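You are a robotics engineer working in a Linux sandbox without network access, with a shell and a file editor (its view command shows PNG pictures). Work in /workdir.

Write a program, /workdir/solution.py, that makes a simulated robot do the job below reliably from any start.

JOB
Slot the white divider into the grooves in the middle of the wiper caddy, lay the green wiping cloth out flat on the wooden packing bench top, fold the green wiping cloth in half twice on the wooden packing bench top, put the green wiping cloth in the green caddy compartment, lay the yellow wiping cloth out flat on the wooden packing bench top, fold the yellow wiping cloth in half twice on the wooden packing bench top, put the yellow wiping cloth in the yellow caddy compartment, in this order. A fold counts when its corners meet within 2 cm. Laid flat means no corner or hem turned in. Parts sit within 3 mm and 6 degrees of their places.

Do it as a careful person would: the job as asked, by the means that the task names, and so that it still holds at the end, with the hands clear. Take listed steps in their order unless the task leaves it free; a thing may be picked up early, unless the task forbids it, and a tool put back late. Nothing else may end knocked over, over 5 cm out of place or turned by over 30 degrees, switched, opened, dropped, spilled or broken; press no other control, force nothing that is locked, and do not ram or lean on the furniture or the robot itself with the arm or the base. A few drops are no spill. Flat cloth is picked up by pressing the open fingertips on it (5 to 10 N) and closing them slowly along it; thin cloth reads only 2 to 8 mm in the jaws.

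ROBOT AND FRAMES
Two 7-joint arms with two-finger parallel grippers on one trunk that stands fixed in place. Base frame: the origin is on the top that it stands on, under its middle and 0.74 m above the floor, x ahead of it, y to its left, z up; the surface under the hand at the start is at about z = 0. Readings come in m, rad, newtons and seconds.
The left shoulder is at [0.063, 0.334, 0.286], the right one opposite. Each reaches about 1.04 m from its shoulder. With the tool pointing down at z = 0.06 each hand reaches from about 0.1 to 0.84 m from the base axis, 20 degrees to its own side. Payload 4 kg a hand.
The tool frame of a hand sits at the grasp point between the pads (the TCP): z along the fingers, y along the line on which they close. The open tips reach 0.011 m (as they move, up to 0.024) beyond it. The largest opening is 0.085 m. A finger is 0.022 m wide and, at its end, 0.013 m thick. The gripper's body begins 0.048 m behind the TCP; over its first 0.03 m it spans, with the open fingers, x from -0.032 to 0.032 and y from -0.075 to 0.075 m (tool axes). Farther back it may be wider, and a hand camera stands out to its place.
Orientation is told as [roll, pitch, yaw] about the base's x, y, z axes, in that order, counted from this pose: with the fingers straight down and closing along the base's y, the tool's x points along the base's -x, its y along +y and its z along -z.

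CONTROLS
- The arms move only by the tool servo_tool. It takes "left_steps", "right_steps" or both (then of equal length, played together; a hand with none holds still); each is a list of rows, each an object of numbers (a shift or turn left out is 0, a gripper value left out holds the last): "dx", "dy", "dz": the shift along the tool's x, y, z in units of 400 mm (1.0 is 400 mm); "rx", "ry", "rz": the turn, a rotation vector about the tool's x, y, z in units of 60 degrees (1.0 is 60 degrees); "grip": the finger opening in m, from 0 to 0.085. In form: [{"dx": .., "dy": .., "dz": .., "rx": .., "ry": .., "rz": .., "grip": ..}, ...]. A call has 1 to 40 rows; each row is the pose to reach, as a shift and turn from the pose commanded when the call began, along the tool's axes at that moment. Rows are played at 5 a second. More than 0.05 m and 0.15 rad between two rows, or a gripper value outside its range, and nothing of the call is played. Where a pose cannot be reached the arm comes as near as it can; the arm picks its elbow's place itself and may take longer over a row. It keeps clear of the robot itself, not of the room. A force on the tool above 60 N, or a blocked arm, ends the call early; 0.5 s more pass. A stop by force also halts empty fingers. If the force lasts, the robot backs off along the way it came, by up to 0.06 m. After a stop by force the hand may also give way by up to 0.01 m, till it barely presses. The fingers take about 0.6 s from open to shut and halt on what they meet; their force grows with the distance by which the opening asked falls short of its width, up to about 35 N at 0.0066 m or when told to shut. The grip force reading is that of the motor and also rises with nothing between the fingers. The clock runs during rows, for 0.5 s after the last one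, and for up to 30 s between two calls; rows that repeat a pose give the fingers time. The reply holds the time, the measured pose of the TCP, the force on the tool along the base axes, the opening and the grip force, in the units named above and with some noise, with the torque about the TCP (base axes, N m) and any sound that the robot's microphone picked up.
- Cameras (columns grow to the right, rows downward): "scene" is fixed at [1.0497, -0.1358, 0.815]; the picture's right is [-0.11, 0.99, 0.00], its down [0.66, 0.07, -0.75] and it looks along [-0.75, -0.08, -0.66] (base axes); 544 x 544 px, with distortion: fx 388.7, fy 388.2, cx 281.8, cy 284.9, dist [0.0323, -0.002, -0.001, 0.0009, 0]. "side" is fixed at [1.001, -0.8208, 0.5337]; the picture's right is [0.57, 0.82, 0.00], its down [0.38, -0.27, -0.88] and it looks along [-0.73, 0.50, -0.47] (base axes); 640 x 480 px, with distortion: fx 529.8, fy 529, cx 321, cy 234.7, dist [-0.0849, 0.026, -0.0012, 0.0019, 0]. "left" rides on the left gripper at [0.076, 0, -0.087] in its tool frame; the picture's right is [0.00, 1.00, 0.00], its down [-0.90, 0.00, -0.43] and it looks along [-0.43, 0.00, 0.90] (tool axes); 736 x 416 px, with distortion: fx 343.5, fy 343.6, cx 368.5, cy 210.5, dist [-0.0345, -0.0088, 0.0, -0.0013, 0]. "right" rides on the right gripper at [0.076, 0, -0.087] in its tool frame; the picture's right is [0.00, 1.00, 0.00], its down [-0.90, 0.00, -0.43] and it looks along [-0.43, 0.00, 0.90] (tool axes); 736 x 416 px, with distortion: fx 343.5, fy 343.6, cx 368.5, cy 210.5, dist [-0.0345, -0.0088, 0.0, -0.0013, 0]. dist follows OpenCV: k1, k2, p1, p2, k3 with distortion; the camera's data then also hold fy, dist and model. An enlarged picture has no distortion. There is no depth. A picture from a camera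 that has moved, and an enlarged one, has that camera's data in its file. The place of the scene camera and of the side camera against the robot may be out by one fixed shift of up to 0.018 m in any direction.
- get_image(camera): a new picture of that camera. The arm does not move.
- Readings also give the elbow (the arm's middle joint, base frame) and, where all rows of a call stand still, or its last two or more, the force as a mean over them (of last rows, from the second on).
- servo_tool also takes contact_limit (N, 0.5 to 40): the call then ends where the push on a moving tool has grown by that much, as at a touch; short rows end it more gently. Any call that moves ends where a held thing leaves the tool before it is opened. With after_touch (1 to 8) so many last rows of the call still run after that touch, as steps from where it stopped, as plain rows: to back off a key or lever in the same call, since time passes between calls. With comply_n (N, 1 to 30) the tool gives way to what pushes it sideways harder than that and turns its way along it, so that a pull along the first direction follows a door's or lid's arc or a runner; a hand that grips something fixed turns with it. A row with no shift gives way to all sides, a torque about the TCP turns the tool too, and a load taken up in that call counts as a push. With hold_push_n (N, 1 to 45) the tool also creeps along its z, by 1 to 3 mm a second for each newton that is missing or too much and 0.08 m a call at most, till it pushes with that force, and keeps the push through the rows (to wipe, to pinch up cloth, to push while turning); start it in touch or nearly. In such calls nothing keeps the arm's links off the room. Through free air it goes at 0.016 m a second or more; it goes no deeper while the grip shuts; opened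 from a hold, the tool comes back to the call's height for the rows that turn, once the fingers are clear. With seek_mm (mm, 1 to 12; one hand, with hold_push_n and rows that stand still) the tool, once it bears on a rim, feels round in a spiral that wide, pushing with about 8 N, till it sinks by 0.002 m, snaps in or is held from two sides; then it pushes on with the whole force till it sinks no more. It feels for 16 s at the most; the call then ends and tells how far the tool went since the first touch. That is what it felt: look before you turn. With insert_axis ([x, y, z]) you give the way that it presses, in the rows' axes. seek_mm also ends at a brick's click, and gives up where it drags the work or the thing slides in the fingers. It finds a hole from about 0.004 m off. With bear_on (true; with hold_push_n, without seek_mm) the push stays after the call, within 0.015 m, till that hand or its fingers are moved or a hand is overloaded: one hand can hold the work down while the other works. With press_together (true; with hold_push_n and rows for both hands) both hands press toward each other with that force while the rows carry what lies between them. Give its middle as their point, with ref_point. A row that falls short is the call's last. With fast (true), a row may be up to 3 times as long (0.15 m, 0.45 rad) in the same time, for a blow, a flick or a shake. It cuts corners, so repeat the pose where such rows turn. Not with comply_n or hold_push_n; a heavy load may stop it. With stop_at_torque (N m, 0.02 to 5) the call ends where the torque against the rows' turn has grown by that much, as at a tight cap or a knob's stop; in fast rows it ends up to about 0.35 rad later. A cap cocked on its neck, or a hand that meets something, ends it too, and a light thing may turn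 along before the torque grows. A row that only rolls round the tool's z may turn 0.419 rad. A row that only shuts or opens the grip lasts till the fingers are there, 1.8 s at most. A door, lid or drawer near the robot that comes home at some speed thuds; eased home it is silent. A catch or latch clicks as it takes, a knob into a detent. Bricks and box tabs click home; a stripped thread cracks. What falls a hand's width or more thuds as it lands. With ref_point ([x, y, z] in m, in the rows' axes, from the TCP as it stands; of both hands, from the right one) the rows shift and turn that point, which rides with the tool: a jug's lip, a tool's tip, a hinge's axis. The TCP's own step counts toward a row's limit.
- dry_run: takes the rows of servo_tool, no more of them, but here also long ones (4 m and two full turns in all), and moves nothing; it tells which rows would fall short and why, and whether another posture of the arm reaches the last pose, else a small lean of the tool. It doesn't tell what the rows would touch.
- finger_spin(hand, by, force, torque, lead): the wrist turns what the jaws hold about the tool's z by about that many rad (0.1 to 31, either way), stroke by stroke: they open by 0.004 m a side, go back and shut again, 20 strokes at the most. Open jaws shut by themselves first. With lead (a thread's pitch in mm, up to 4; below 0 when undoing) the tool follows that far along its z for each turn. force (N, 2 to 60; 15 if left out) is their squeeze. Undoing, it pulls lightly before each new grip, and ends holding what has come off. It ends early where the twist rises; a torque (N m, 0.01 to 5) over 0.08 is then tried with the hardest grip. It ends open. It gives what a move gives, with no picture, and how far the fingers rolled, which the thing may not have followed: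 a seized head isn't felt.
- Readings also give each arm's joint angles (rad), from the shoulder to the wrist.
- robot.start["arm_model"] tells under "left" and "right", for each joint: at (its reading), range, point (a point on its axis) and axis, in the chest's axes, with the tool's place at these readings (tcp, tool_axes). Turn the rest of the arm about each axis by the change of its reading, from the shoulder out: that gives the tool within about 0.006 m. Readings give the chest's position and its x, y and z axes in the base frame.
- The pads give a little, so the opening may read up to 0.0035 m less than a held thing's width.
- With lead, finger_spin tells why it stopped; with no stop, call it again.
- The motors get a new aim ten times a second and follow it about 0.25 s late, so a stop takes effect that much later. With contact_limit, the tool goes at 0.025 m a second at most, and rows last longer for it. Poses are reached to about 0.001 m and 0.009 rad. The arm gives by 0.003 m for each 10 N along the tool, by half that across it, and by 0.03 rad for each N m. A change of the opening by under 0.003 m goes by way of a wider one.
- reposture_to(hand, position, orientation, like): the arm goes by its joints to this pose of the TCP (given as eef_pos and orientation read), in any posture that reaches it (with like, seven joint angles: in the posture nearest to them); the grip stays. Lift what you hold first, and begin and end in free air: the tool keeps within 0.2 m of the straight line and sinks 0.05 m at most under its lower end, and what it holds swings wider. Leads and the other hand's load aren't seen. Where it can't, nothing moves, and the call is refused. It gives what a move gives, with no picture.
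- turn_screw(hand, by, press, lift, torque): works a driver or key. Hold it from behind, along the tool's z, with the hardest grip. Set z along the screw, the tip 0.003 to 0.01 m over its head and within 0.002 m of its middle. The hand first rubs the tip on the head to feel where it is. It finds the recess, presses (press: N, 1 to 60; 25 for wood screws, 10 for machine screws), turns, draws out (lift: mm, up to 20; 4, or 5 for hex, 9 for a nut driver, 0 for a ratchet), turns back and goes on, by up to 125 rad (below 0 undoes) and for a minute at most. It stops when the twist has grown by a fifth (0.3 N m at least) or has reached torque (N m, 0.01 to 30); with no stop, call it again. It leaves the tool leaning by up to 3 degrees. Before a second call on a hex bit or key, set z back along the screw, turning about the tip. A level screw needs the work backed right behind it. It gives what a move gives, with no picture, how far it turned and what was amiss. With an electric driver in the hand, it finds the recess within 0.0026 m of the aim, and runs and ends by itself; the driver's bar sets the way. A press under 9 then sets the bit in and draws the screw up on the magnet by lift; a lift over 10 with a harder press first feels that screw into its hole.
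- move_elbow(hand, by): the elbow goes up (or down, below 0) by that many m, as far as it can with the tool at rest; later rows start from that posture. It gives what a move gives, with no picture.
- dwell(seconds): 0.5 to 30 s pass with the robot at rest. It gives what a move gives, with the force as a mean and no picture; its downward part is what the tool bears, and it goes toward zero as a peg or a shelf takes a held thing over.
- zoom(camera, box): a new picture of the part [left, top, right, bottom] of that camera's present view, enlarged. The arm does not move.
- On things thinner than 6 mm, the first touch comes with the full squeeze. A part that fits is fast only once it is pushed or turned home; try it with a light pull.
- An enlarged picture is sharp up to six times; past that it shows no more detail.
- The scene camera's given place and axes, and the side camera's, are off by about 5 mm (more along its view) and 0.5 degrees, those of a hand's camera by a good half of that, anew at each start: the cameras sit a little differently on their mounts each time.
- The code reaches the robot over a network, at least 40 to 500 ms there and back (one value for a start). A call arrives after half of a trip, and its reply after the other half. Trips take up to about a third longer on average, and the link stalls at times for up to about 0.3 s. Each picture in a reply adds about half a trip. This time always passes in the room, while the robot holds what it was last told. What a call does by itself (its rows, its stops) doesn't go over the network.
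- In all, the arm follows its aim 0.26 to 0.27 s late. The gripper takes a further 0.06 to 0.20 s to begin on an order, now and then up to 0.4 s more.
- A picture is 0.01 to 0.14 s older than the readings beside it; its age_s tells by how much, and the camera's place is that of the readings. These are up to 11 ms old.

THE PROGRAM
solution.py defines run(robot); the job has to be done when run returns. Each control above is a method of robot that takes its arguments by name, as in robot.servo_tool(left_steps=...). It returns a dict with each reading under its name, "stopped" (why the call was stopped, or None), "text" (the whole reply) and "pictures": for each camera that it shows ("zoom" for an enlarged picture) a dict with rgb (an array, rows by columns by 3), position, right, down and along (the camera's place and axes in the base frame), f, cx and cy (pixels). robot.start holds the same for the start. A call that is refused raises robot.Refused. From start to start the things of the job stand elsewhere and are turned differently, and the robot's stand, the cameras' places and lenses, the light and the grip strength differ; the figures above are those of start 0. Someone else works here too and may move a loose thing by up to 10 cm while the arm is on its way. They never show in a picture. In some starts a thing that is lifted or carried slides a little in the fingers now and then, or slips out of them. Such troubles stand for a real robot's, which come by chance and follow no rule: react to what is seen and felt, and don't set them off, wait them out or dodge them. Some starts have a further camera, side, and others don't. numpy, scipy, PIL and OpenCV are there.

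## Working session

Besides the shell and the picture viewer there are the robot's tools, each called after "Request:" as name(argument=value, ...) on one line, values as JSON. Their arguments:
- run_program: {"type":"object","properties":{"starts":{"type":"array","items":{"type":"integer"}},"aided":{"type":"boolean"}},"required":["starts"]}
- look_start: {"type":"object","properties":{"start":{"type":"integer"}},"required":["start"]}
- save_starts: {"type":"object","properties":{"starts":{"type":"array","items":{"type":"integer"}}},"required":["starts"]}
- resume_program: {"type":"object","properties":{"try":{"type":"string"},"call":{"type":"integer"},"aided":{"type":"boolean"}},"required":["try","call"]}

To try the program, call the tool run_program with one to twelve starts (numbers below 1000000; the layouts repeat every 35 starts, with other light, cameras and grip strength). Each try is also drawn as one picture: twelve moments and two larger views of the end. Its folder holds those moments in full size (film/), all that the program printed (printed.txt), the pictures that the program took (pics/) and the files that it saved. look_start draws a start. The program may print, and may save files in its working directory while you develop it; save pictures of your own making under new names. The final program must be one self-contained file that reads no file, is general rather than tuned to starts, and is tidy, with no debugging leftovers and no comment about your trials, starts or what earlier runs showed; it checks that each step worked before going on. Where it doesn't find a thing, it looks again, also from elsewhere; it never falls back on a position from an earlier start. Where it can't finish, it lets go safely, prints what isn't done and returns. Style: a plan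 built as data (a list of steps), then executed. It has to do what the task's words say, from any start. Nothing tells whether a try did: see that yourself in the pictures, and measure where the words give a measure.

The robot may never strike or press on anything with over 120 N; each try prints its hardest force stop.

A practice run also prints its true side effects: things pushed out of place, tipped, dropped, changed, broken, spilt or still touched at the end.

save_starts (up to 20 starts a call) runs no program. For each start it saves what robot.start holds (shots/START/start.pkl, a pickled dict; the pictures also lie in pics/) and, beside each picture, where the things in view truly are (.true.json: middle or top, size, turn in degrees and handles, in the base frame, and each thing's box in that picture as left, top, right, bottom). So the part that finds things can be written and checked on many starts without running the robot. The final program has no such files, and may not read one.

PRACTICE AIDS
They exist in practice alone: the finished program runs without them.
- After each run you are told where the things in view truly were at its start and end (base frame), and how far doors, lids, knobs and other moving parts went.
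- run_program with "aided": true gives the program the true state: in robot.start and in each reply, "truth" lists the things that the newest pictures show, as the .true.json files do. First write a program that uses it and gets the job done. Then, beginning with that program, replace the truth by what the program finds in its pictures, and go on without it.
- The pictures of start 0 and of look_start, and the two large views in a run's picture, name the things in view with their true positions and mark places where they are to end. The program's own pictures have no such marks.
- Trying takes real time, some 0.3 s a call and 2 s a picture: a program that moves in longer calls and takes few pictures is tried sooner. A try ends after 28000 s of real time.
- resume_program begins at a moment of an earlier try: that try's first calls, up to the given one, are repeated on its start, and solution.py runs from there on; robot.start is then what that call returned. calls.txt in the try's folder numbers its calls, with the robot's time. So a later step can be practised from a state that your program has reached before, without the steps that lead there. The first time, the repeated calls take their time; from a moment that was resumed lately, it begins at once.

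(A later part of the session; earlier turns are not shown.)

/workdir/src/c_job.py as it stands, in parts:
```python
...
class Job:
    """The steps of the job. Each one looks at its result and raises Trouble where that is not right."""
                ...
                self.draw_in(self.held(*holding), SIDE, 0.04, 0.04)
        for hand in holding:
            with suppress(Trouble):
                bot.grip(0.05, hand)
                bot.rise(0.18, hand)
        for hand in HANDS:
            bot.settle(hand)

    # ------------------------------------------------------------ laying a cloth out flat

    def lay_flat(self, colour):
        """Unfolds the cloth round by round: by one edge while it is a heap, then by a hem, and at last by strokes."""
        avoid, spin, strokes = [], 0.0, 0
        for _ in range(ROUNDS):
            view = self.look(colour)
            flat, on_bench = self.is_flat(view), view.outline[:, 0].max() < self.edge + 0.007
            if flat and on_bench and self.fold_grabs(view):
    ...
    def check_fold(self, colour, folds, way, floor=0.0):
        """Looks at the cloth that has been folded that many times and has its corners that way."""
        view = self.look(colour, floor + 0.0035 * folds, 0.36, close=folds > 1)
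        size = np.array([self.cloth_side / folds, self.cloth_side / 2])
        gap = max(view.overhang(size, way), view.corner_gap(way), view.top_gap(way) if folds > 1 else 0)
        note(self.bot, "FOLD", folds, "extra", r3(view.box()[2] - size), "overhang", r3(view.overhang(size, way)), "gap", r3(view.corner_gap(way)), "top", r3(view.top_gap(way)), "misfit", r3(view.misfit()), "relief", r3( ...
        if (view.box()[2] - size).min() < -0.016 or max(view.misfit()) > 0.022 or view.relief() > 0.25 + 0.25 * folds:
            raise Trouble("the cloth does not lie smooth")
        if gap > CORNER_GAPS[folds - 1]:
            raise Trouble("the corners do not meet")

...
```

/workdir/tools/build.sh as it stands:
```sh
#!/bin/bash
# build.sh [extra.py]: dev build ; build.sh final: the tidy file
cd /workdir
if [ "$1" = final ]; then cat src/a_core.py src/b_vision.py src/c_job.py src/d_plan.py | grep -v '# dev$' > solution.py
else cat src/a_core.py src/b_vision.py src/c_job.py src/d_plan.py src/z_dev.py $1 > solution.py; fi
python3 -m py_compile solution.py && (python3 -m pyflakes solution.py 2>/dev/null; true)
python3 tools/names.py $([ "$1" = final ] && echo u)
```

```bash
cd /workdir; for d in runs/110_start210 runs/110_start211 runs/106_start101 runs/046_start9 runs/043_start9; do echo $d $(stat -c %y $d/solution.py $d/v01* | cut -c12-19) $(grep -m1 "look 1" $d/log.txt | cut -c1-12); done; for r in $(ls runs | cut -d_ -f1 | sort | uniq -c | awk '$1>4{print $2}'); do for d in runs/${r}_*; do echo $d $(stat -c %y $d/solution.py $d/log.txt 2>/dev/null| cut -c12-19) $(tail -1 $d/calls.txt); done; done | sort -k2 | head -70; ls -la --time-style=full-iso runs/032_start101 | head -20
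```

```text
runs/110_start210 03:10:37 03:12:13 [74] look 1
runs/110_start211 03:10:37 03:12:07 [65] look 1
runs/106_start101 01:55:34 01:58:03 [75] look 1
runs/046_start9 19:04:09 19:05:48 [68] look 1
runs/043_start9 16:57:23 16:59:11 [66] look 1
runs/005_start3 10:40:53 5 8.9 s zoom
runs/005_start6 10:40:55 5 8.0 s zoom
runs/005_start5 10:40:55 5 8.1 s zoom
runs/005_start10 10:40:55 5 8.2 s zoom
runs/005_start7 10:41:17 5 10.6 s zoom
runs/005_start11 10:41:19 5 8.9 s zoom
runs/005_start9 10:41:20 5 9.0 s zoom
runs/005_start1 10:41:20 5 9.2 s zoom
runs/005_start2 10:41:41 5 9.6 s zoom
runs/005_start8 10:41:42 6 10.7 s zoom
runs/005_start12 10:41:44 5 9.8 s zoom
runs/005_start4 10:41:45 5 9.0 s zoom
runs/020_start17 12:05:37 12:05:52 4 6.1 s get_image
runs/020_start2 12:05:37 12:05:54 4 7.2 s get_image
runs/020_start4 12:05:38 12:05:54 4 6.6 s get_image
runs/020_start0 12:05:38 12:05:54 4 6.8 s get_image
runs/020_start8 12:06:03 12:06:16 4 6.1 s get_image
runs/020_start14 12:06:04 12:06:17 4 6.5 s get_image
runs/020_start13 12:06:04 12:06:18 4 6.9 s get_image
runs/020_start9 12:06:05 12:06:18 4 6.2 s get_image
runs/022_start13 12:12:54 12:15:28 41 80.9 s get_image
runs/022_start3 12:12:55 12:14:26 24 48.0 s get_image
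runs/022_start5 12:12:56 12:14:28 24 46.1 s get_image
runs/022_start9 12:12:57 12:14:30 24 45.6 s get_image
runs/022_start14 12:13:16 12:15:11 25 51.6 s get_image
runs/022_start12 12:13:16 12:16:46 54 116.8 s get_image
runs/022_start11 12:13:18 12:15:02 24 45.4 s get_image
runs/022_start1 12:13:19 12:16:02 41 82.9 s get_image
runs/022_start8 12:13:48 12:15:24 24 45.8 s get_image
runs/022_start7 12:13:48 12:15:29 24 56.4 s get_image
runs/022_start6 12:13:49 12:15:28 24 48.1 s get_image
runs/022_start10 12:13:54 12:15:30 24 49.2 s get_image
runs/032_start14 14:44:02 14:47:55 65 145.8 s reposture_to
runs/032_start106 14:44:03 14:46:01 31 64.1 s reposture_to
runs/032_start103 14:44:03 14:46:03 31 64.8 s reposture_to
runs/032_start107 14:44:05 14:46:08 31 69.0 s reposture_to
runs/032_start5 14:44:32 14:46:22 29 65.0 s get_image
runs/032_start23 14:44:33 14:48:03 65 129.7 s get_image
runs/032_start102 14:44:34 14:46:25 30 65.7 s reposture_to
runs/032_start105 14:44:35 14:46:22 30 61.4 s reposture_to
runs/032_start104 14:45:05 14:46:52 30 69.0 s reposture_to
runs/032_start108 14:45:06 14:46:57 30 62.7 s reposture_to
runs/032_start8 14:45:07 14:46:58 30 62.2 s reposture_to
runs/032_start101 14:45:07 14:47:03 31 71.4 s reposture_to
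total 1280
drwxr-xr-x   2 agent agent    4096 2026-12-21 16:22:34.162060868 +0000 .
drwxr-xr-x 194 agent agent    4096 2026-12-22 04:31:28.137215999 +0000 ..
-rw-r--r--   1 agent agent     635 1970-01-01 00:00:00.000000000 +0000 calls.txt
-rw-r--r--   1 agent agent 1235693 1970-01-01 00:00:00.000000000 +0000 film.png
-rw-r--r--   1 agent agent     755 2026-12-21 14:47:03.132964371 +0000 log.txt
-rw-r--r--   1 agent agent       0 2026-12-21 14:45:09.247212689 +0000 printed.txt
-rw-r--r--   1 agent agent   54854 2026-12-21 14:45:07.610168614 +0000 solution.py
```

```bash
cd /workdir; cat > /tmp/x5.py <<'E'
import time
_T0 = time.time()
_look = Job.look
def _limited(self, *a, **k):
    if time.time() - _T0 > LIMIT * 60: raise SystemError("dev time limit")
    return _look(self, *a, **k)
Job.look = _limited
LIMIT = 58
E
tools/build.sh /tmp/x5.py
```

```text
undefined set() set()
```

Request:
run_program(starts=[247,249,250,251,252,253,254,255,256,257,258,268])

```text
start 247: the program ran to its end; ended at 1201 s after 384 calls; force stops 0; side effects: none; picture: runs/113_start247/film.png
truly, at the start (base frame, m): white divider middle [0.364, 0.065, 0.018], turned 8.0 degrees; green wiping cloth middle [0.444, -0.721, 0.02]; wooden packing bench top top [0.17, -0.225, 0.0], turned -90.0 degrees; green caddy compartment top [0.44, -0.085, 0.004], turned 90.0 degrees; yellow wiping cloth middle [0.168, -0.684, 0.021]; yellow caddy compartment top [0.25, -0.085, 0.004], turned 90.0 degrees; wiper caddy middle [0.345, -0.085, 0.02], turned 90.0 degrees
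truly, at the end (base frame, m): white divider middle [0.346, -0.083, 0.022], turned -90.0 degrees; green wiping cloth middle [0.437, -0.09, 0.008]; wooden packing bench top top [0.17, -0.225, 0.0], turned -90.0 degrees; green caddy compartment top [0.441, -0.084, 0.004], turned 90.0 degrees; yellow wiping cloth middle [0.525, 0.209, 0.004]; yellow caddy compartment top [0.251, -0.083, 0.004], turned 90.0 degrees; wiper caddy middle [0.346, -0.083, 0.02], turned 90.0 degrees; short black tube middle [0.261, 0.53, 0.063], turned 90.0 degrees
truly, parts that move: filler tool head slides from 0 (shut) to 40 (open) mm: 0 at the start, 0 to 0 on the way, 0 at the end; filler carriage slides from 0 (shut) to 407 (open) mm: 0 at the start, 0 to 0 on the way, 0 at the end
Could not fold the green cloth in half: the corners do not meet.
EXC SystemError('dev time limit')

start 249: the program ran to its end; ended at 784 s after 301 calls; force stops 0; side effects: none; picture: runs/113_start249/film.png
truly, at the start (base frame, m): white divider middle [0.397, 0.141, 0.018], turned 62.0 degrees; green wiping cloth middle [0.387, -0.598, 0.02]; wooden packing bench top top [0.17, -0.225, 0.0], turned -90.0 degrees; green caddy compartment top [0.44, -0.085, 0.004], turned 90.0 degrees; yellow wiping cloth middle [0.102, -0.608, 0.016]; yellow caddy compartment top [0.25, -0.085, 0.004], turned 90.0 degrees; wiper caddy middle [0.345, -0.085, 0.02], turned 90.0 degrees
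truly, at the end (base frame, m): white divider middle [0.345, -0.083, 0.022], turned 90.0 degrees; green wiping cloth middle [0.434, -0.094, 0.008]; wooden packing bench top top [0.17, -0.225, 0.0], turned -90.0 degrees; green caddy compartment top [0.44, -0.083, 0.004], turned 90.0 degrees; yellow wiping cloth middle [0.252, -0.079, 0.009]; yellow caddy compartment top [0.25, -0.082, 0.004], turned 90.0 degrees; wiper caddy middle [0.345, -0.082, 0.02], turned 90.0 degrees; short black tube middle [0.261, 0.53, 0.063], turned 90.0 degrees; filler tool head middle [0.139, 0.65, 0.249], slid to 0.0 (shut 0.0, open 0.04); short silver tube middle [0.203, 0.53, 0.063], turned 90.0 degrees
truly, parts that move: filler tool head slides from 0 (shut) to 40 (open) mm: 0 at the start, 0 to 0 on the way, 0 at the end; filler carriage slides from 0 (shut) to 407 (open) mm: 0 at the start, 0 to 0 on the way, 0 at the end

start 250: the program ran to its end; ended at 652 s after 229 calls; force stops 0; side effects: none; picture: runs/113_start250/film.png
truly, at the start (base frame, m): white divider middle [0.391, 0.087, 0.018], turned -20.0 degrees; green wiping cloth middle [0.406, -0.624, 0.019]; wooden packing bench top top [0.17, -0.225, 0.0], turned -90.0 degrees; green caddy compartment top [0.44, -0.085, 0.004], turned 90.0 degrees; yellow wiping cloth middle [0.176, -0.71, 0.021]; yellow caddy compartment top [0.25, -0.085, 0.004], turned 90.0 degrees; wiper caddy middle [0.345, -0.085, 0.02], turned 90.0 degrees
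truly, at the end (base frame, m): white divider middle [0.345, -0.084, 0.022], turned -90.0 degrees; green wiping cloth middle [0.434, -0.079, 0.008]; wooden packing bench top top [0.17, -0.225, 0.0], turned -90.0 degrees; green caddy compartment top [0.44, -0.084, 0.004], turned 90.0 degrees; yellow wiping cloth middle [0.244, -0.089, 0.008]; yellow caddy compartment top [0.25, -0.084, 0.004], turned 90.0 degrees; wiper caddy middle [0.345, -0.084, 0.02], turned 90.0 degrees; short black tube middle [0.261, 0.53, 0.063], turned 90.0 degrees; filler tool head middle [0.139, 0.65, 0.249], slid to 0.0 (shut 0.0, open 0.04); short silver tube middle [0.203, 0.53, 0.063], turned 90.0 degrees
truly, parts that move: filler tool head slides from 0 (shut) to 40 (open) mm: 0 at the start, 0 to 0 on the way, 0 at the end; filler carriage slides from 0 (shut) to 407 (open) mm: 0 at the start, 0 to 0 on the way, 0 at the end

start 251: the program ran to its end; ended at 1152 s after 415 calls; force stops 0; side effects: none; picture: runs/113_start251/film.png
truly, at the start (base frame, m): white divider middle [0.331, 0.121, 0.018], turned 22.0 degrees; green wiping cloth middle [0.377, -0.661, 0.019]; wooden packing bench top top [0.17, -0.225, 0.0], turned -90.0 degrees; green caddy compartment top [0.44, -0.085, 0.004], turned 90.0 degrees; yellow wiping cloth middle [0.137, -0.661, 0.02]; yellow caddy compartment top [0.25, -0.085, 0.004], turned 90.0 degrees; wiper caddy middle [0.345, -0.085, 0.02], turned 90.0 degrees
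truly, at the end (base frame, m): white divider middle [0.345, -0.084, 0.022], turned -90.0 degrees; green wiping cloth middle [0.377, 0.193, 0.007]; wooden packing bench top top [0.17, -0.225, 0.0], turned -90.0 degrees; green caddy compartment top [0.44, -0.083, 0.004], turned 90.0 degrees; yellow wiping cloth middle [0.137, -0.661, 0.02]; yellow caddy compartment top [0.25, -0.084, 0.004], turned 90.0 degrees; wiper caddy middle [0.345, -0.083, 0.02], turned 90.0 degrees; short silver tube middle [0.203, 0.53, 0.063], turned 90.0 degrees; short black tube middle [0.145, 0.53, 0.063], turned 90.0 degrees; short black tube middle [0.087, 0.53, 0.063], turned 90.0 degrees; loose chain link middle [0.305, 0.23, -0.193], turned -94.0 degrees; loose chain link middle [0.403, 0.23, -0.193], turned 87.0 degrees; white crossbar middle [0.402, 0.045, -0.199], turned 90.0 degrees; short black tube middle [0.029, 0.53, 0.063], turned 90.0 degrees; white crossbar middle [0.402, -0.007, -0.199], turned 86.0 degrees; white crossbar middle [0.402, -0.059, -0.199], turned 93.0 degrees
Could not slot the divider into the caddy: the divider did not go down in its grooves.
Could not put the green cloth in its compartment: the cloth does not lie smooth.
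Could not put the green cloth in its compartment: the corners do not meet.
EXC SystemError('dev time limit')

start 252: the program ran to its end; ended at 779 s after 245 calls; force stops 0; side effects: none; picture: runs/113_start252/film.png
truly, at the start (base frame, m): white divider middle [0.409, 0.136, 0.018], turned -32.0 degrees; green wiping cloth middle [0.369, -0.745, 0.014]; wooden packing bench top top [0.17, -0.225, 0.0], turned -90.0 degrees; green caddy compartment top [0.44, -0.085, 0.004], turned 90.0 degrees; yellow wiping cloth middle [0.117, -0.687, 0.021]; yellow caddy compartment top [0.25, -0.085, 0.004], turned 90.0 degrees; wiper caddy middle [0.345, -0.085, 0.02], turned 90.0 degrees
truly, at the end (base frame, m): white divider middle [0.345, -0.086, 0.022], turned -90.0 degrees; green wiping cloth middle [0.436, -0.092, 0.008]; wooden packing bench top top [0.17, -0.225, 0.0], turned -90.0 degrees; green caddy compartment top [0.44, -0.085, 0.004], turned 90.0 degrees; yellow wiping cloth middle [0.247, -0.096, 0.008]; yellow caddy compartment top [0.25, -0.085, 0.004], turned 90.0 degrees; wiper caddy middle [0.345, -0.085, 0.02], turned 90.0 degrees; short black tube middle [0.261, 0.53, 0.063], turned 90.0 degrees; filler tool head middle [0.139, 0.65, 0.249], slid to 0.0 (shut 0.0, open 0.04); short silver tube middle [0.203, 0.53, 0.063], turned 90.0 degrees
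truly, parts that move: filler tool head slides from 0 (shut) to 40 (open) mm: 0 at the start, 0 to 0 on the way, 0 at the end; filler carriage slides from 0 (shut) to 407 (open) mm: 0 at the start, 0 to 0 on the way, 0 at the end

start 253: the program ran to its end; ended at 1151 s after 412 calls; force stops 0; side effects: none; picture: runs/113_start253/film.png
truly, at the start (base frame, m): white divider middle [0.415, 0.525, 0.018], turned 48.0 degrees; green wiping cloth middle [0.404, -0.317, 0.016]; wooden packing bench top top [0.17, 0.175, 0.0], turned -90.0 degrees; green caddy compartment top [0.44, 0.315, 0.004], turned 90.0 degrees; yellow wiping cloth middle [0.132, -0.185, 0.021]; yellow caddy compartment top [0.25, 0.315, 0.004], turned 90.0 degrees; wiper caddy middle [0.345, 0.315, 0.02], turned 90.0 degrees
truly, at the end (base frame, m): white divider middle [0.342, 0.313, 0.022], turned -90.0 degrees; green wiping cloth middle [0.44, 0.322, 0.008]; wooden packing bench top top [0.17, 0.175, 0.0], turned -90.0 degrees; green caddy compartment top [0.437, 0.315, 0.004], turned 90.0 degrees; yellow wiping cloth middle [0.324, 0.027, 0.011]; yellow caddy compartment top [0.247, 0.313, 0.004], turned 90.0 degrees; wiper caddy middle [0.342, 0.314, 0.02], turned 90.0 degrees; loose chain link middle [0.403, 0.0, -0.193], turned 94.0 degrees; white crossbar middle [0.402, 0.185, -0.199], turned 93.0 degrees; white crossbar middle [0.402, 0.237, -0.199], turned 86.0 degrees; white crossbar middle [0.402, 0.289, -0.199], turned 90.0 degrees; chain kit board middle [0.31, 0.315, -0.215], turned 90.0 degrees; white crossbar middle [0.402, 0.341, -0.199], turned 93.0 degrees
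Could not slot the divider into the caddy: the divider did not go down in its grooves.
Could not fold the yellow cloth in half again: the corners do not meet.
Could not fold the yellow cloth in half again: the corners do not meet.
EXC SystemError('dev time limit')

start 254: the program ran to its end; ended at 844 s after 312 calls; force stops 0; side effects: none; picture: runs/113_start254/film.png
truly, at the start (base frame, m): white divider middle [0.322, 0.161, 0.018], turned 14.0 degrees; green wiping cloth middle [0.395, -0.728, 0.021]; wooden packing bench top top [0.17, -0.225, 0.0], turned -90.0 degrees; green caddy compartment top [0.44, -0.085, 0.004], turned 90.0 degrees; yellow wiping cloth middle [0.138, -0.714, 0.02]; yellow caddy compartment top [0.25, -0.085, 0.004], turned 90.0 degrees; wiper caddy middle [0.345, -0.085, 0.02], turned 90.0 degrees
truly, at the end (base frame, m): white divider middle [0.346, -0.082, 0.022], turned -90.0 degrees; green wiping cloth middle [0.439, -0.088, 0.009]; wooden packing bench top top [0.17, -0.225, 0.0], turned -90.0 degrees; green caddy compartment top [0.441, -0.081, 0.004], turned 90.0 degrees; yellow wiping cloth middle [0.247, -0.083, 0.008]; yellow caddy compartment top [0.251, -0.081, 0.004], turned 90.0 degrees; wiper caddy middle [0.346, -0.081, 0.02], turned 90.0 degrees; short black tube middle [0.261, 0.53, 0.063], turned 90.0 degrees; filler tool head middle [0.139, 0.65, 0.249], slid to 0.0 (shut 0.0, open 0.04); short silver tube middle [0.203, 0.53, 0.063], turned 90.0 degrees
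truly, parts that move: filler tool head slides from 0 (shut) to 40 (open) mm: 0 at the start, 0 to 0 on the way, 0 at the end; filler carriage slides from 0 (shut) to 407 (open) mm: 0 at the start, 0 to 0 on the way, 0 at the end

start 255: the program ran to its end; ended at 913 s after 335 calls; force stops 0; side effects: none; picture: runs/113_start255/film.png
truly, at the start (base frame, m): white divider middle [0.465, 0.15, 0.018], turned -115.0 degrees; green wiping cloth middle [0.418, -0.704, 0.019]; wooden packing bench top top [0.17, -0.225, 0.0], turned -90.0 degrees; green caddy compartment top [0.44, -0.085, 0.004], turned 90.0 degrees; yellow wiping cloth middle [0.157, -0.677, 0.021]; yellow caddy compartment top [0.25, -0.085, 0.004], turned 90.0 degrees; wiper caddy middle [0.345, -0.085, 0.02], turned 90.0 degrees
truly, at the end (base frame, m): white divider middle [0.345, -0.087, 0.022], turned 90.0 degrees; green wiping cloth middle [0.437, -0.089, 0.009]; wooden packing bench top top [0.17, -0.225, 0.0], turned -90.0 degrees; green caddy compartment top [0.44, -0.086, 0.004], turned 90.0 degrees; yellow wiping cloth middle [0.249, -0.093, 0.008]; yellow caddy compartment top [0.25, -0.086, 0.004], turned 90.0 degrees; wiper caddy middle [0.345, -0.086, 0.02], turned 90.0 degrees; short black tube middle [0.261, 0.53, 0.063], turned 90.0 degrees; filler tool head middle [0.139, 0.65, 0.249], slid to 0.0 (shut 0.0, open 0.04); short silver tube middle [0.203, 0.53, 0.063], turned 90.0 degrees
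truly, parts that move: filler tool head slides from 0 (shut) to 40 (open) mm: 0 at the start, 0 to 0 on the way, 0 at the end; filler carriage slides from 0 (shut) to 407 (open) mm: 0 at the start, 0 to 0 on the way, 0 at the end
Could not fold the green cloth in half: stopped in row 4 (right hand): the held thing left the tool; the commanded pose is now the measured one.

start 256: the program ran to its end; ended at 692 s after 249 calls; force stops 0; side effects: none; picture: runs/113_start256/film.png
truly, at the start (base frame, m): white divider middle [0.403, 0.121, 0.018], turned 59.0 degrees; green wiping cloth middle [0.446, -0.66, 0.014]; wooden packing bench top top [0.17, -0.225, 0.0], turned -90.0 degrees; green caddy compartment top [0.44, -0.085, 0.004], turned 90.0 degrees; yellow wiping cloth middle [0.13, -0.596, 0.02]; yellow caddy compartment top [0.25, -0.085, 0.004], turned 90.0 degrees; wiper caddy middle [0.345, -0.085, 0.02], turned 90.0 degrees
truly, at the end (base frame, m): white divider middle [0.345, -0.084, 0.022], turned 90.0 degrees; green wiping cloth middle [0.436, -0.083, 0.008]; wooden packing bench top top [0.17, -0.225, 0.0], turned -90.0 degrees; green caddy compartment top [0.44, -0.083, 0.004], turned 90.0 degrees; yellow wiping cloth middle [0.248, -0.075, 0.008]; yellow caddy compartment top [0.25, -0.083, 0.004], turned 90.0 degrees; wiper caddy middle [0.345, -0.083, 0.02], turned 90.0 degrees; short black tube middle [0.261, 0.53, 0.063], turned 90.0 degrees; filler tool head middle [0.139, 0.65, 0.249], slid to 0.0 (shut 0.0, open 0.04); short silver tube middle [0.203, 0.53, 0.063], turned 90.0 degrees
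truly, parts that move: filler tool head slides from 0 (shut) to 40 (open) mm: 0 at the start, 0 to 0 on the way, 0 at the end; filler carriage slides from 0 (shut) to 407 (open) mm: 0 at the start, 0 to 0 on the way, 0 at the end

start 257: the program ran to its end; ended at 1252 s after 483 calls; force stops 0; side effects: wc yellow on the floor; picture: runs/113_start257/film.png
truly, at the start (base frame, m): white divider middle [0.38, 0.134, 0.018], turned -148.0 degrees; green wiping cloth middle [0.428, -0.681, 0.022]; wooden packing bench top top [0.17, -0.225, 0.0], turned -90.0 degrees; green caddy compartment top [0.44, -0.085, 0.004], turned 90.0 degrees; yellow wiping cloth middle [0.168, -0.698, 0.02]; yellow caddy compartment top [0.25, -0.085, 0.004], turned 90.0 degrees; wiper caddy middle [0.345, -0.085, 0.02], turned 90.0 degrees
truly, at the end (base frame, m): white divider middle [0.346, -0.086, 0.022], turned 90.0 degrees; green wiping cloth middle [0.441, -0.084, 0.008]; wooden packing bench top top [0.17, -0.225, 0.0], turned -90.0 degrees; green caddy compartment top [0.441, -0.085, 0.004], turned 90.0 degrees; yellow wiping cloth middle [0.674, 0.052, -0.731]; yellow caddy compartment top [0.251, -0.085, 0.004], turned 90.0 degrees; short black tube middle [0.261, 0.53, 0.063], turned 90.0 degrees; short silver tube middle [0.203, 0.53, 0.063], turned 90.0 degrees
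Could not slot the divider into the caddy: the divider does not look right.
Could not slot the divider into the caddy: the divider does not look right.
Could not slot the divider into the caddy: the divider does not look right.
Could not slot the divider into the caddy: the divider does not look right.
Could not put the green cloth in its compartment: the corners do not meet.
Could not put the green cloth in its compartment: the corners do not meet.
EXC SystemError('dev time limit')

start 258: the program ran to its end; ended at 1164 s after 433 calls; force stops 0; side effects: none; picture: runs/113_start258/film.png
truly, at the start (base frame, m): white divider middle [0.315, 0.132, 0.018], turned 119.0 degrees; green wiping cloth middle [0.386, -0.621, 0.018]; wooden packing bench top top [0.17, -0.225, 0.0], turned -90.0 degrees; green caddy compartment top [0.44, -0.085, 0.004], turned 90.0 degrees; yellow wiping cloth middle [0.18, -0.673, 0.018]; yellow caddy compartment top [0.25, -0.085, 0.004], turned 90.0 degrees; wiper caddy middle [0.345, -0.085, 0.02], turned 90.0 degrees
truly, at the end (base frame, m): white divider middle [0.346, -0.082, 0.022], turned 91.0 degrees; green wiping cloth middle [0.438, -0.078, 0.008]; wooden packing bench top top [0.17, -0.225, 0.0], turned -90.0 degrees; green caddy compartment top [0.441, -0.081, 0.004], turned 91.0 degrees; yellow wiping cloth middle [0.409, 0.201, 0.002]; yellow caddy compartment top [0.251, -0.083, 0.004], turned 91.0 degrees; wiper caddy middle [0.346, -0.082, 0.02], turned 91.0 degrees; short black tube middle [0.261, 0.53, 0.063], turned 90.0 degrees; short silver tube middle [0.203, 0.53, 0.063], turned 90.0 degrees; short black tube middle [0.145, 0.53, 0.063], turned 90.0 degrees; short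 black tube middle [0.087, 0.53, 0.063], turned 90.0 degrees; short black tube middle [0.029, 0.53, 0.063], turned 90.0 degrees; filler tool head middle [0.139, 0.65, 0.249], slid to 0.0 (shut 0.0, open 0.04); filler carriage middle [0.085, 0.65, 0.182], slid to 0.0 (shut 0.0, open 0.407)
truly, parts that move: filler tool head slides from 0 (shut) to 40 (open) mm: 0 at the start, 0 to 0 on the way, 0 at the end; filler carriage slides from 0 (shut) to 407 (open) mm: 0 at the start, 0 to 0 on the way, 0 at the end
Could not put the yellow cloth in its compartment: the corners do not meet.
Could not put the yellow cloth in its compartment: the cloth does not lie smooth.
EXC SystemError('dev time limit')

start 268: the program ran to its end; ended at 978 s after 370 calls; force stops 0; side effects: none; picture: runs/113_start268/film.png
truly, at the start (base frame, m): white divider middle [0.36, 0.569, 0.018], turned -45.0 degrees; green wiping cloth middle [0.43, -0.196, 0.018]; wooden packing bench top top [0.17, 0.175, 0.0], turned -90.0 degrees; green caddy compartment top [0.44, 0.315, 0.004], turned 90.0 degrees; yellow wiping cloth middle [0.182, -0.196, 0.021]; yellow caddy compartment top [0.25, 0.315, 0.004], turned 90.0 degrees; wiper caddy middle [0.345, 0.315, 0.02], turned 90.0 degrees
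truly, at the end (base frame, m): white divider middle [0.345, 0.315, 0.022], turned -90.0 degrees; green wiping cloth middle [0.44, 0.323, 0.008]; wooden packing bench top top [0.17, 0.175, 0.0], turned -90.0 degrees; green caddy compartment top [0.439, 0.315, 0.004], turned 90.0 degrees; yellow wiping cloth middle [0.331, 0.02, 0.007]; yellow caddy compartment top [0.249, 0.315, 0.004], turned 90.0 degrees; wiper caddy middle [0.344, 0.315, 0.02], turned 90.0 degrees; loose chain link middle [0.305, 0.0, -0.193], turned 85.0 degrees; white crossbar middle [0.402, 0.185, -0.199], turned 93.0 degrees; loose chain link middle [0.403, 0.0, -0.193], turned 94.0 degrees; white crossbar middle [0.402, 0.237, -0.199], turned 86.0 degrees; white crossbar middle [0.402, 0.289, -0.199], turned 90.0 degrees; guide trough middle [0.298, 0.315, -0.2], turned 90.0 degrees; chain kit board middle [0.31, 0.315, -0.215], turned 90.0 degrees; white crossbar middle [0.402, 0.341, -0.199], turned 93.0 degrees; white crossbar middle [0.402, 0.393, -0.199], turned 86.0 degrees
Could not fold the yellow cloth in half again: the corners do not meet.
EXC SystemError('dev time limit')
```

```bash
cd /workdir; for s in 247 249 250 251 252 253 254 255 256 257 258 268; do echo "== $s"; grep -E "STEP|FAILED|TROUBLE|FOLD|scooped|seated|\] in |STOW" runs/113_start$s/log.txt | grep -v "STEP fold\|STEP find" | sed 's/STEP //; s/misfit/mf/; s/overhang/ov/; s/ cloth out flat//; s/ cloth in its compartment//' | cut -c1-130; done > /tmp/o.txt; sed -n 1,200p /tmp/o.txt
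```

```text
== 247
[27] slot the divider into the caddy
[66] in [0.346, -0.084, 0.017] [0.6, -0.5, 1.0]
[80] seated [0.0002, 0.0, -0.0001, 0.0399]
[80] lay the green
[327] FOLD 1 extra [0.007, 0.002] ov 0.009 gap 0.016 top 0.003 mf [0.007, 0.008] relief 0.124
[327] FAILED the corners do not meet
[338] lay the green
[360] TROUBLE stopped in row 3 (left hand): the held thing left the tool; the commanded pose is now the measured one
[464] FOLD 1 extra [0.004, 0.002] ov 0.003 gap 0.0 top 0.0 mf [0.004, 0.003] relief 0.232
[486] scooped 0.0033 28.6 [-0.9, 0.0, 3.5] lean 0.54
[498] FOLD 2 extra [0.005, 0.003] ov 0.008 gap 0.008 top 0.012 mf [0.004, 0.006] relief 0.215
[498] put the green
[539] scooped 0.0052 18.7 [-0.8, 0.2, 2.4] lean 0.54
[557] FOLD 2 extra [0.005, 0.006] ov 0.01 gap 0.008 top 0.008 mf [0.003, 0.004] relief 0.193
[557] STOW off [-0.004, -0.009] [0.08, 0.087]
[557] lay the yellow
[640] TROUBLE stopped in row 4 (right hand): the held thing left the tool; the commanded pose is now the measured one
[928] TROUBLE an arm fell short of its pose
[1141] FOLD 1 extra [0.004, 0.002] ov 0.003 gap 0.0 top 0.0 mf [0.005, 0.006] relief 0.056
[1164] scooped 0.003 28.4 [-0.7, -0.5, 0.5] lean 0.54
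[1176] FOLD 2 extra [0.005, 0.001] ov 0.007 gap 0.0 top 0.013 mf [0.004, 0.005] relief 0.334
[1176] put the yellow
== 249
[22] slot the divider into the caddy
[51] in [0.345, -0.084, 0.017] [0.3, 0.2, 1.0]
[59] seated [-0.0005, -0.0012, -0.001, 0.0399]
[59] lay the green
[219] FOLD 1 extra [0.003, 0.002] ov 0.001 gap 0.008 top 0.0 mf [0.004, 0.004] relief 0.055
[237] scooped 0.003 39.0 [-1.4, 0.1, 9.9] lean 0.54
[247] FOLD 2 extra [0.004, 0.002] ov 0.006 gap 0.011 top 0.005 mf [0.004, 0.005] relief 0.354
[247] put the green
[280] scooped 0.0049 38.8 [-1.2, 0.2, 4.8] lean 0.54
[295] FOLD 2 extra [-0.0, 0.001] ov 0.0 gap 0.006 top 0.008 mf [0.002, 0.003] relief 0.177
[295] STOW off [-0.003, -0.014] [0.075, 0.089]
[295] lay the yellow
[406] TROUBLE stopped in row 5 (right hand): the held thing left the tool; the commanded pose is now the measured one
[488] TROUBLE stopped in row 4 (left hand): the held thing left the tool; the commanded pose is now the measured one
[704] FOLD 1 extra [0.001, 0.003] ov 0.004 gap 0.0 top 0.0 mf [0.005, 0.007] relief 0.062
[723] scooped 0.0023 38.7 [-0.3, -0.2, 0.0] lean 0.54
[733] FOLD 2 extra [0.001, 0.001] ov 0.0 gap 0.006 top 0.006 mf [0.004, 0.005] relief 0.25
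[733] put the yellow
[768] scooped 0.0084 21.9 [0.5, 0.3, 1.4] lean 0.54
[784] FOLD 2 extra [-0.0, 0.001] ov 0.001 gap 0.01 top 0.007 mf [0.006, 0.008] relief 0.116
[784] STOW off [0.005, -0.001] [0.077, 0.074]
== 250
[26] slot the divider into the caddy
[61] in [0.345, -0.084, 0.016] [-0.2, 0.3, 0.4]
[73] seated [0.0005, -0.0002, -0.0, 0.04]
[73] lay the green
[254] FOLD 1 extra [0.004, 0.002] ov 0.004 gap 0.006 top 0.0 mf [0.005, 0.008] relief 0.077
[275] scooped 0.0027 39.9 [-0.9, 1.3, 4.5] lean 0.54
[287] FOLD 2 extra [0.003, 0.003] ov 0.004 gap 0.0 top 0.012 mf [0.003, 0.004] relief 0.291
[287] put the green
[325] scooped 0.0049 40.0 [-1.2, -0.8, 3.2] lean 0.54
[342] FOLD 2 extra [0.004, 0.004] ov 0.006 gap 0.005 top 0.006 mf [0.002, 0.003] relief 0.232
[342] STOW off [-0.005, -0.0] [0.079, 0.076]
[342] lay the yellow
[566] FOLD 1 extra [-0.0, 0.001] ov 0.0 gap 0.0 top 0.0 mf [0.01, 0.013] relief 0.167
[588] scooped 0.0026 39.7 [0.3, 0.3, 0.0] lean 0.54
[600] FOLD 2 extra [0.0, 0.001] ov 0.0 gap 0.0 top 0.008 mf [0.003, 0.005] relief 0.249
[600] put the yellow
[634] scooped 0.0042 40.2 [-0.9, -0.3, 2.5] lean 0.54
[652] FOLD 2 extra [0.0, 0.001] ov 0.0 gap 0.007 top 0.005 mf [0.004, 0.005] relief 0.084
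[652] STOW off [-0.004, -0.009] [0.077, 0.082]
== 251
[24] slot the divider into the caddy
[53] in touch [0.346, -0.089, 0.061]
[56] in touch [0.344, -0.088, 0.061]
[58] in touch [0.347, -0.088, 0.06]
[67] FAILED the divider did not go down in its grooves
[103] slot the divider into the caddy
[137] in [0.345, -0.084, 0.017] [-0.6, 0.4, 0.1]
[148] seated [-0.0006, -0.0005, -0.0001, 0.0397]
[148] lay the green
[261] TROUBLE stopped in row 6 (right hand): the held thing left the tool; the commanded pose is now the measured one
[522] FOLD 1 extra [0.009, 0.003] ov 0.01 gap 0.0 top 0.0 mf [0.005, 0.005] relief 0.089
[544] scooped 0.0016 43.8 [-0.6, 0.9, 2.7] lean 0.54
[560] scooped 0.0024 43.9 [-0.8, 0.2, 0.9] lean 0.54
[571] FOLD 2 extra [0.003, 0.005] ov 0.007 gap 0.007 top 0.011 mf [0.003, 0.004] relief 0.264
[571] put the green
[610] scooped 0.0106 40.6 [0.4, 0.5, -0.1] lean 0.54
[630] FOLD 2 extra [0.07, 0.063] ov 0.136 gap 0.0 top 0.04 mf [0.057, 0.078] relief 0.445
[630] FAILED the cloth does not lie smooth
[637] lay the green
[651] TROUBLE a pinch missed the cloth
[921] FOLD 1 extra [0.005, 0.002] ov 0.004 gap 0.0 top 0.0 mf [0.005, 0.006] relief 0.12
[942] scooped 0.0028 43.3 [0.2, 0.6, 2.7] lean 0.54
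[953] FOLD 2 extra [0.005, 0.005] ov 0.009 gap 0.01 top 0.014 mf [0.005, 0.006] relief 0.25
[953] put the green
[988] scooped 0.0046 43.9 [-2.0, 0.1, 5.8] lean 0.54
[1005] FOLD 2 extra [0.005, 0.007] ov 0.016 gap 0.036 top 0.028 mf [0.01, 0.01] relief 0.565
[1005] FAILED the corners do not meet
[1012] lay the green
== 252
[28] slot the divider into the caddy
[65] in [0.345, -0.086, 0.017] [0.7, -0.9, 0.6]
[80] seated [-0.0002, -0.0008, -0.0014, 0.0396]
[80] lay the green
[393] FOLD 1 extra [0.004, 0.004] ov 0.006 gap 0.0 top 0.0 mf [0.005, 0.007] relief 0.083
[416] scooped 0.0028 43.6 [-1.4, 0.3, 7.7] lean 0.54
[428] FOLD 2 extra [0.003, 0.001] ov 0.004 gap 0.0 top 0.008 mf [0.005, 0.006] relief 0.269
[428] put the green
[470] scooped 0.0044 43.4 [-0.3, 0.5, 2.7] lean 0.54
[488] FOLD 2 extra [0.002, 0.004] ov 0.004 gap 0.0 top 0.006 mf [0.003, 0.004] relief 0.207
[488] STOW off [-0.003, -0.008] [0.074, 0.081]
[488] lay the yellow
[681] FOLD 1 extra [0.002, 0.002] ov 0.002 gap 0.0 top 0.0 mf [0.006, 0.005] relief 0.207
[704] scooped 0.0028 43.5 [-1.4, 0.3, 6.2] lean 0.54
[717] FOLD 2 extra [0.006, 0.002] ov 0.007 gap 0.005 top 0.014 mf [0.004, 0.006] relief 0.257
[717] put the yellow
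[758] scooped 0.0044 44.0 [-2.0, 0.5, 4.9] lean 0.54
[778] FOLD 2 extra [0.001, 0.002] ov 0.002 gap 0.005 top 0.004 mf [0.003, 0.004] relief 0.099
[778] STOW off [-0.002, -0.013] [0.075, 0.088]
== 253
[40] slot the divider into the caddy
[69] in [0.344, 0.315, 0.035] [0.9, 0.1, 0.7]
[76] in wiggled [0.343, 0.315, 0.035] [0.4, -0.2, -0.2]
[87] FAILED the divider did not go down in its grooves
[121] slot the divider into the caddy
[152] in [0.342, 0.316, 0.016] [-0.6, -1.3, 1.9]
[162] seated [-0.0008, -0.0005, 0.0, 0.04]
[162] lay the green
[318] FOLD 1 extra [0.002, 0.001] ov 0.004 gap 0.01 top 0.0 mf [0.005, 0.006] relief 0.22
[342] scooped 0.0027 42.2 [-2.0, -1.5, 6.7] lean 0.53
[358] FOLD 2 extra [0.004, 0.002] ov 0.004 gap 0.006 top 0.01 mf [0.004, 0.005] relief 0.414
[358] put the green
[403] scooped 0.0039 42.0 [-1.0, 0.7, 2.4] lean 0.54
[418] FOLD 2 extra [0.004, 0.005] ov 0.009 gap 0.008 top 0.007 mf [0.003, 0.005] relief 0.146
[418] STOW off [0.001, 0.009] [0.076, 0.087]
[418] lay the yellow
[609] FOLD 1 extra [0.002, 0.002] ov 0.001 gap 0.0 top 0.0 mf [0.003, 0.005] relief 0.081
[634] scooped 0.0029 41.7 [-1.1, 0.2, 3.7] lean 0.54
[650] FOLD 2 extra [0.002, 0.003] ov 0.003 gap 0.0 top 0.033 mf [0.003, 0.004] relief 0.283
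[650] FAILED the corners do not meet
[658] lay the yellow
[725] TROUBLE stopped in row 5 (right hand): the held thing left the tool; the commanded pose is now the measured one
[919] TROUBLE stopped in row 16 (left hand): the held thing left the tool; the commanded pose is now the measured one
[1059] FOLD 1 extra [0.003, 0.002] ov 0.003 gap 0.0 top 0.0 mf [0.005, 0.007] relief 0.132
[1084] scooped 0.0033 41.6 [-1.9, 0.5, 8.2] lean 0.54
[1100] FOLD 2 extra [0.004, 0.001] ov 0.005 gap 0.019 top 0.008 mf [0.005, 0.005] relief 0.567
[1100] FAILED the corners do not meet
[1107] lay the yellow
== 254
[25] slot the divider into the caddy
[55] in [0.345, -0.083, 0.02] [-0.5, 0.2, -0.1]
[66] seated [0.0002, -0.0007, 0.0013, 0.0397]
[66] lay the green
[473] FOLD 1 extra [0.003, 0.0] ov 0.003 gap 0.01 top 0.0 mf [0.006, 0.007] relief 0.084
[492] scooped 0.0028 20.7 [-2.0, 0.5, 7.4] lean 0.54
[502] FOLD 2 extra [0.003, -0.0] ov 0.002 gap 0.005 top 0.008 mf [0.003, 0.005] relief 0.279
[502] put the green
[534] scooped 0.0039 43.4 [-1.5, -0.5, 3.4] lean 0.54
[550] FOLD 2 extra [0.005, 0.005] ov 0.009 gap 0.015 top 0.003 mf [0.004, 0.006] relief 0.291
[550] STOW off [0.001, -0.011] [0.074, 0.083]
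[550] lay the yellow
[766] FOLD 1 extra [0.001, 0.001] ov 0.0 gap 0.0 top 0.0 mf [0.004, 0.002] relief 0.146
[784] scooped 0.0026 42.8 [-1.9, -0.5, 3.6] lean 0.54
[794] FOLD 2 extra [0.003, 0.001] ov 0.003 gap 0.0 top 0.008 mf [0.005, 0.006] relief 0.241
[794] put the yellow
[828] scooped 0.004 42.8 [-0.7, 0.4, 3.9] lean 0.54
[844] FOLD 2 extra [0.002, 0.004] ov 0.004 gap 0.0 top 0.005 mf [0.003, 0.004] relief 0.084
[844] STOW off [0.0, -0.006] [0.071, 0.079]
== 255
[23] slot the divider into the caddy
[53] in [0.344, -0.086, 0.015] [-0.4, -1.5, -0.5]
[65] seated [0.0007, -0.0005, 0.0007, 0.0397]
[65] lay the green
[254] FAILED stopped in row 4 (right hand): the held thing left the tool; the commanded pose is now the measured one
[277] lay the green
[533] FOLD 1 extra [0.004, 0.002] ov 0.004 gap 0.008 top 0.0 mf [0.008, 0.01] relief 0.134
[553] scooped 0.0033 22.5 [-0.3, -0.9, 4.0] lean 0.54
[563] FOLD 2 extra [0.002, 0.002] ov 0.001 gap 0.0 top 0.011 mf [0.003, 0.005] relief 0.213
[563] put the green
[598] scooped 0.0112 22.2 [0.3, -0.2, -0.8] lean 0.54
[615] FOLD 2 extra [0.001, 0.006] ov 0.01 gap 0.0 top 0.0 mf [0.005, 0.007] relief 0.186
[615] STOW off [-0.0, -0.004] [0.073, 0.081]
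[615] lay the yellow
[834] FOLD 1 extra [0.001, 0.003] ov 0.003 gap 0.007 top 0.0 mf [0.006, 0.008] relief 0.105
[854] scooped 0.0032 22.8 [-0.2, -0.2, 5.1] lean 0.54
[864] FOLD 2 extra [0.004, 0.001] ov 0.005 gap 0.006 top 0.008 mf [0.003, 0.004] relief 0.151
[864] put the yellow
[896] scooped 0.0086 18.2 [-0.5, 1.0, 0.9] lean 0.54
[912] FOLD 2 extra [-0.001, 0.001] ov 0.0 gap 0.0 top 0.005 mf [0.004, 0.005] relief 0.06
[912] STOW off [0.003, -0.009] [0.074, 0.08]
== 256
[24] slot the divider into the caddy
[52] in [0.345, -0.083, 0.016] [-0.8, 0.8, 0.2]
[61] seated [-0.0002, -0.0008, 0.0031, 0.04]
[61] lay the green
[279] FOLD 1 extra [0.002, 0.001] ov 0.003 gap 0.011 top 0.004 mf [0.005, 0.007] relief 0.089
[300] scooped 0.003 20.1 [0.0, -0.1, 1.1] lean 0.54
[310] FOLD 2 extra [0.001, 0.001] ov 0.0 gap 0.0 top 0.006 mf [0.003, 0.004] relief 0.151
[310] put the green
[345] scooped 0.0046 20.6 [-1.1, -0.6, 2.1] lean 0.54
[362] FOLD 2 extra [0.004, 0.005] ov 0.006 gap 0.0 top 0.007 mf [0.004, 0.005] relief 0.117
[362] STOW off [0.001, -0.004] [0.071, 0.075]
[362] lay the yellow
[426] TROUBLE an arm fell short of its pose
[608] FOLD 1 extra [0.0, 0.001] ov 0.0 gap 0.0 top 0.0 mf [0.006, 0.002] relief 0.067
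```

```bash
sed -n 201,400p /tmp/o.txt
```

```text
[628] scooped 0.0037 21.0 [-1.5, 0.7, 4.7] lean 0.54
[639] FOLD 2 extra [0.003, 0.001] ov 0.004 gap 0.008 top 0.0 mf [0.004, 0.005] relief 0.14
[639] put the yellow
[675] scooped 0.0057 14.7 [-1.2, -0.1, 2.9] lean 0.54
[691] FOLD 2 extra [0.0, 0.002] ov 0.001 gap 0.0 top 0.0 mf [0.003, 0.004] relief 0.099
[691] STOW off [0.003, 0.004] [0.073, 0.075]
== 257
[22] slot the divider into the caddy
[34] FAILED the divider does not look right
[69] slot the divider into the caddy
[80] FAILED the divider does not look right
[112] slot the divider into the caddy
[121] FAILED the divider does not look right
[154] slot the divider into the caddy
[164] FAILED the divider does not look right
[198] slot the divider into the caddy
[225] in [0.346, -0.085, 0.017] [0.0, -0.3, 1.0]
[233] seated [0.0, -0.0011, 0.0001, 0.04]
[233] lay the green
[440] FOLD 1 extra [0.005, 0.002] ov 0.006 gap 0.011 top 0.0 mf [0.003, 0.004] relief 0.093
[460] scooped 0.0035 24.8 [-0.5, 0.1, 3.0] lean 0.54
[470] FOLD 2 extra [0.005, 0.002] ov 0.006 gap 0.0 top 0.0 mf [0.004, 0.005] relief 0.275
[470] put the green
[504] scooped 0.007 9.8 [-0.1, -0.6, 2.4] lean 0.54
[520] FOLD 2 extra [0.002, 0.005] ov 0.006 gap 0.0 top 0.02 mf [0.004, 0.006] relief 0.241
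[520] FAILED the corners do not meet
[526] lay the green
[685] FOLD 1 extra [0.005, 0.001] ov 0.002 gap 0.01 top 0.0 mf [0.005, 0.003] relief 0.067
[705] scooped 0.0032 24.8 [-0.6, -1.0, 4.0] lean 0.54
[715] FOLD 2 extra [0.003, 0.001] ov 0.004 gap 0.0 top 0.012 mf [0.003, 0.004] relief 0.244
[715] put the green
[752] scooped 0.0091 21.0 [-0.3, 0.5, -0.5] lean 0.54
[768] FOLD 2 extra [-0.0, 0.004] ov 0.005 gap 0.0 top 0.019 mf [0.004, 0.005] relief 0.513
[768] FAILED the corners do not meet
[773] lay the green
[985] TROUBLE a pinch missed the cloth
[1016] TROUBLE a pinch missed the cloth
[1052] TROUBLE stopped in row 4 (left hand): the held thing left the tool; the commanded pose is now the measured one
[1116] FOLD 1 extra [0.006, 0.003] ov 0.008 gap 0.0 top 0.003 mf [0.005, 0.006] relief 0.081
[1136] scooped 0.003 25.0 [-1.0, 0.2, 3.6] lean 0.54
[1145] FOLD 2 extra [0.003, 0.003] ov 0.003 gap 0.008 top 0.008 mf [0.004, 0.006] relief 0.194
[1145] put the green
[1178] scooped 0.0059 15.4 [-0.8, 0.1, 1.6] lean 0.54
[1194] FOLD 2 extra [0.003, 0.003] ov 0.004 gap 0.005 top 0.005 mf [0.004, 0.004] relief 0.143
[1194] STOW off [0.001, -0.002] [0.072, 0.073]
[1194] lay the yellow
[1239] TROUBLE an arm fell short of its pose
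== 258
[28] slot the divider into the caddy
[59] in [0.344, -0.085, 0.018] [-0.2, -1.2, 1.5]
[70] seated [-0.0002, -0.0007, -0.002, 0.0398]
[70] lay the green
[228] FOLD 1 extra [0.004, 0.001] ov 0.002 gap 0.0 top 0.0 mf [0.004, 0.002] relief 0.075
[250] scooped 0.0143 21.2 [-1.5, -0.4, 3.4] lean 0.54
[276] scooped 0.0028 21.9 [-1.3, -0.4, 5.9] lean 0.54
[286] FOLD 2 extra [0.004, 0.001] ov 0.004 gap 0.011 top 0.005 mf [0.003, 0.004] relief 0.131
[286] put the green
[320] scooped 0.0055 13.1 [-1.0, -0.3, 3.3] lean 0.54
[337] FOLD 2 extra [0.001, 0.002] ov 0.002 gap 0.0 top 0.006 mf [0.002, 0.002] relief 0.177
[337] STOW off [-0.002, 0.0] [0.077, 0.076]
[337] lay the yellow
[560] FOLD 1 extra [0.003, 0.007] ov 0.014 gap 0.0 top 0.0 mf [0.017, 0.009] relief 0.465
[580] scooped 0.0032 22.1 [-1.1, 0.1, 2.8] lean 0.54
[590] FOLD 2 extra [0.006, 0.002] ov 0.009 gap 0.009 top 0.0 mf [0.007, 0.01] relief 0.233
[590] put the yellow
[625] scooped 0.0038 21.8 [-3.4, 0.3, 6.7] lean 0.54
[644] FOLD 2 extra [0.001, 0.005] ov 0.008 gap 0.0 top 0.023 mf [0.01, 0.013] relief 0.5
[644] FAILED the corners do not meet
[650] lay the yellow
[717] TROUBLE the cloth slipped out of the fingers
[858] FOLD 1 extra [0.004, 0.003] ov 0.004 gap 0.0 top 0.0 mf [0.006, 0.004] relief 0.086
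[880] scooped 0.0026 10.8 [-1.0, 0.6, -0.4] lean 0.54
[890] FOLD 2 extra [0.0, 0.003] ov 0.0 gap 0.0 top 0.011 mf [0.004, 0.005] relief 0.255
[890] put the yellow
[924] scooped 0.0124 20.9 [0.3, -0.1, 0.3] lean 0.54
[943] FOLD 2 extra [0.043, 0.067] ov 0.145 gap 0.0 top 0.0 mf [0.055, 0.075] relief 0.445
[943] FAILED the cloth does not lie smooth
[951] lay the yellow
== 268
[37] slot the divider into the caddy
[62] in [0.344, 0.314, 0.015] [-0.4, -0.9, 4.5]
[71] seated [0.0003, -0.0003, 0.0035, 0.0401]
[71] lay the green
[170] TROUBLE stopped in row 3 (left hand): the held thing left the tool; the commanded pose is now the measured one
[201] TROUBLE the cloth slipped out of the fingers
[404] FOLD 1 extra [-0.002, -0.001] ov 0.0 gap 0.0 top 0.0 mf [0.006, 0.007] relief 0.19
[427] scooped 0.0026 41.0 [-0.7, 0.8, 5.1] lean 0.54
[442] FOLD 2 extra [-0.0, 0.0] ov 0.0 gap 0.0 top 0.007 mf [0.003, 0.005] relief 0.258
[442] put the green
[486] scooped 0.0054 24.4 [-0.5, -0.4, 2.0] lean 0.54
[500] FOLD 2 extra [0.002, 0.003] ov 0.003 gap 0.0 top 0.005 mf [0.003, 0.004] relief 0.115
[500] STOW off [-0.002, 0.012] [0.075, 0.084]
[500] lay the yellow
[633] TROUBLE stopped in row 4 (right hand): the held thing left the tool; the commanded pose is now the measured one
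[795] FOLD 1 extra [0.001, -0.001] ov 0.0 gap 0.0 top 0.0 mf [0.006, 0.005] relief 0.104
[819] scooped 0.0023 40.5 [-1.5, -0.1, 8.4] lean 0.54
[834] FOLD 2 extra [0.001, -0.0] ov 0.0 gap 0.0 top 0.017 mf [0.003, 0.005] relief 0.353
[834] FAILED the corners do not meet
[841] lay the yellow
[857] TROUBLE a pinch missed the cloth
```

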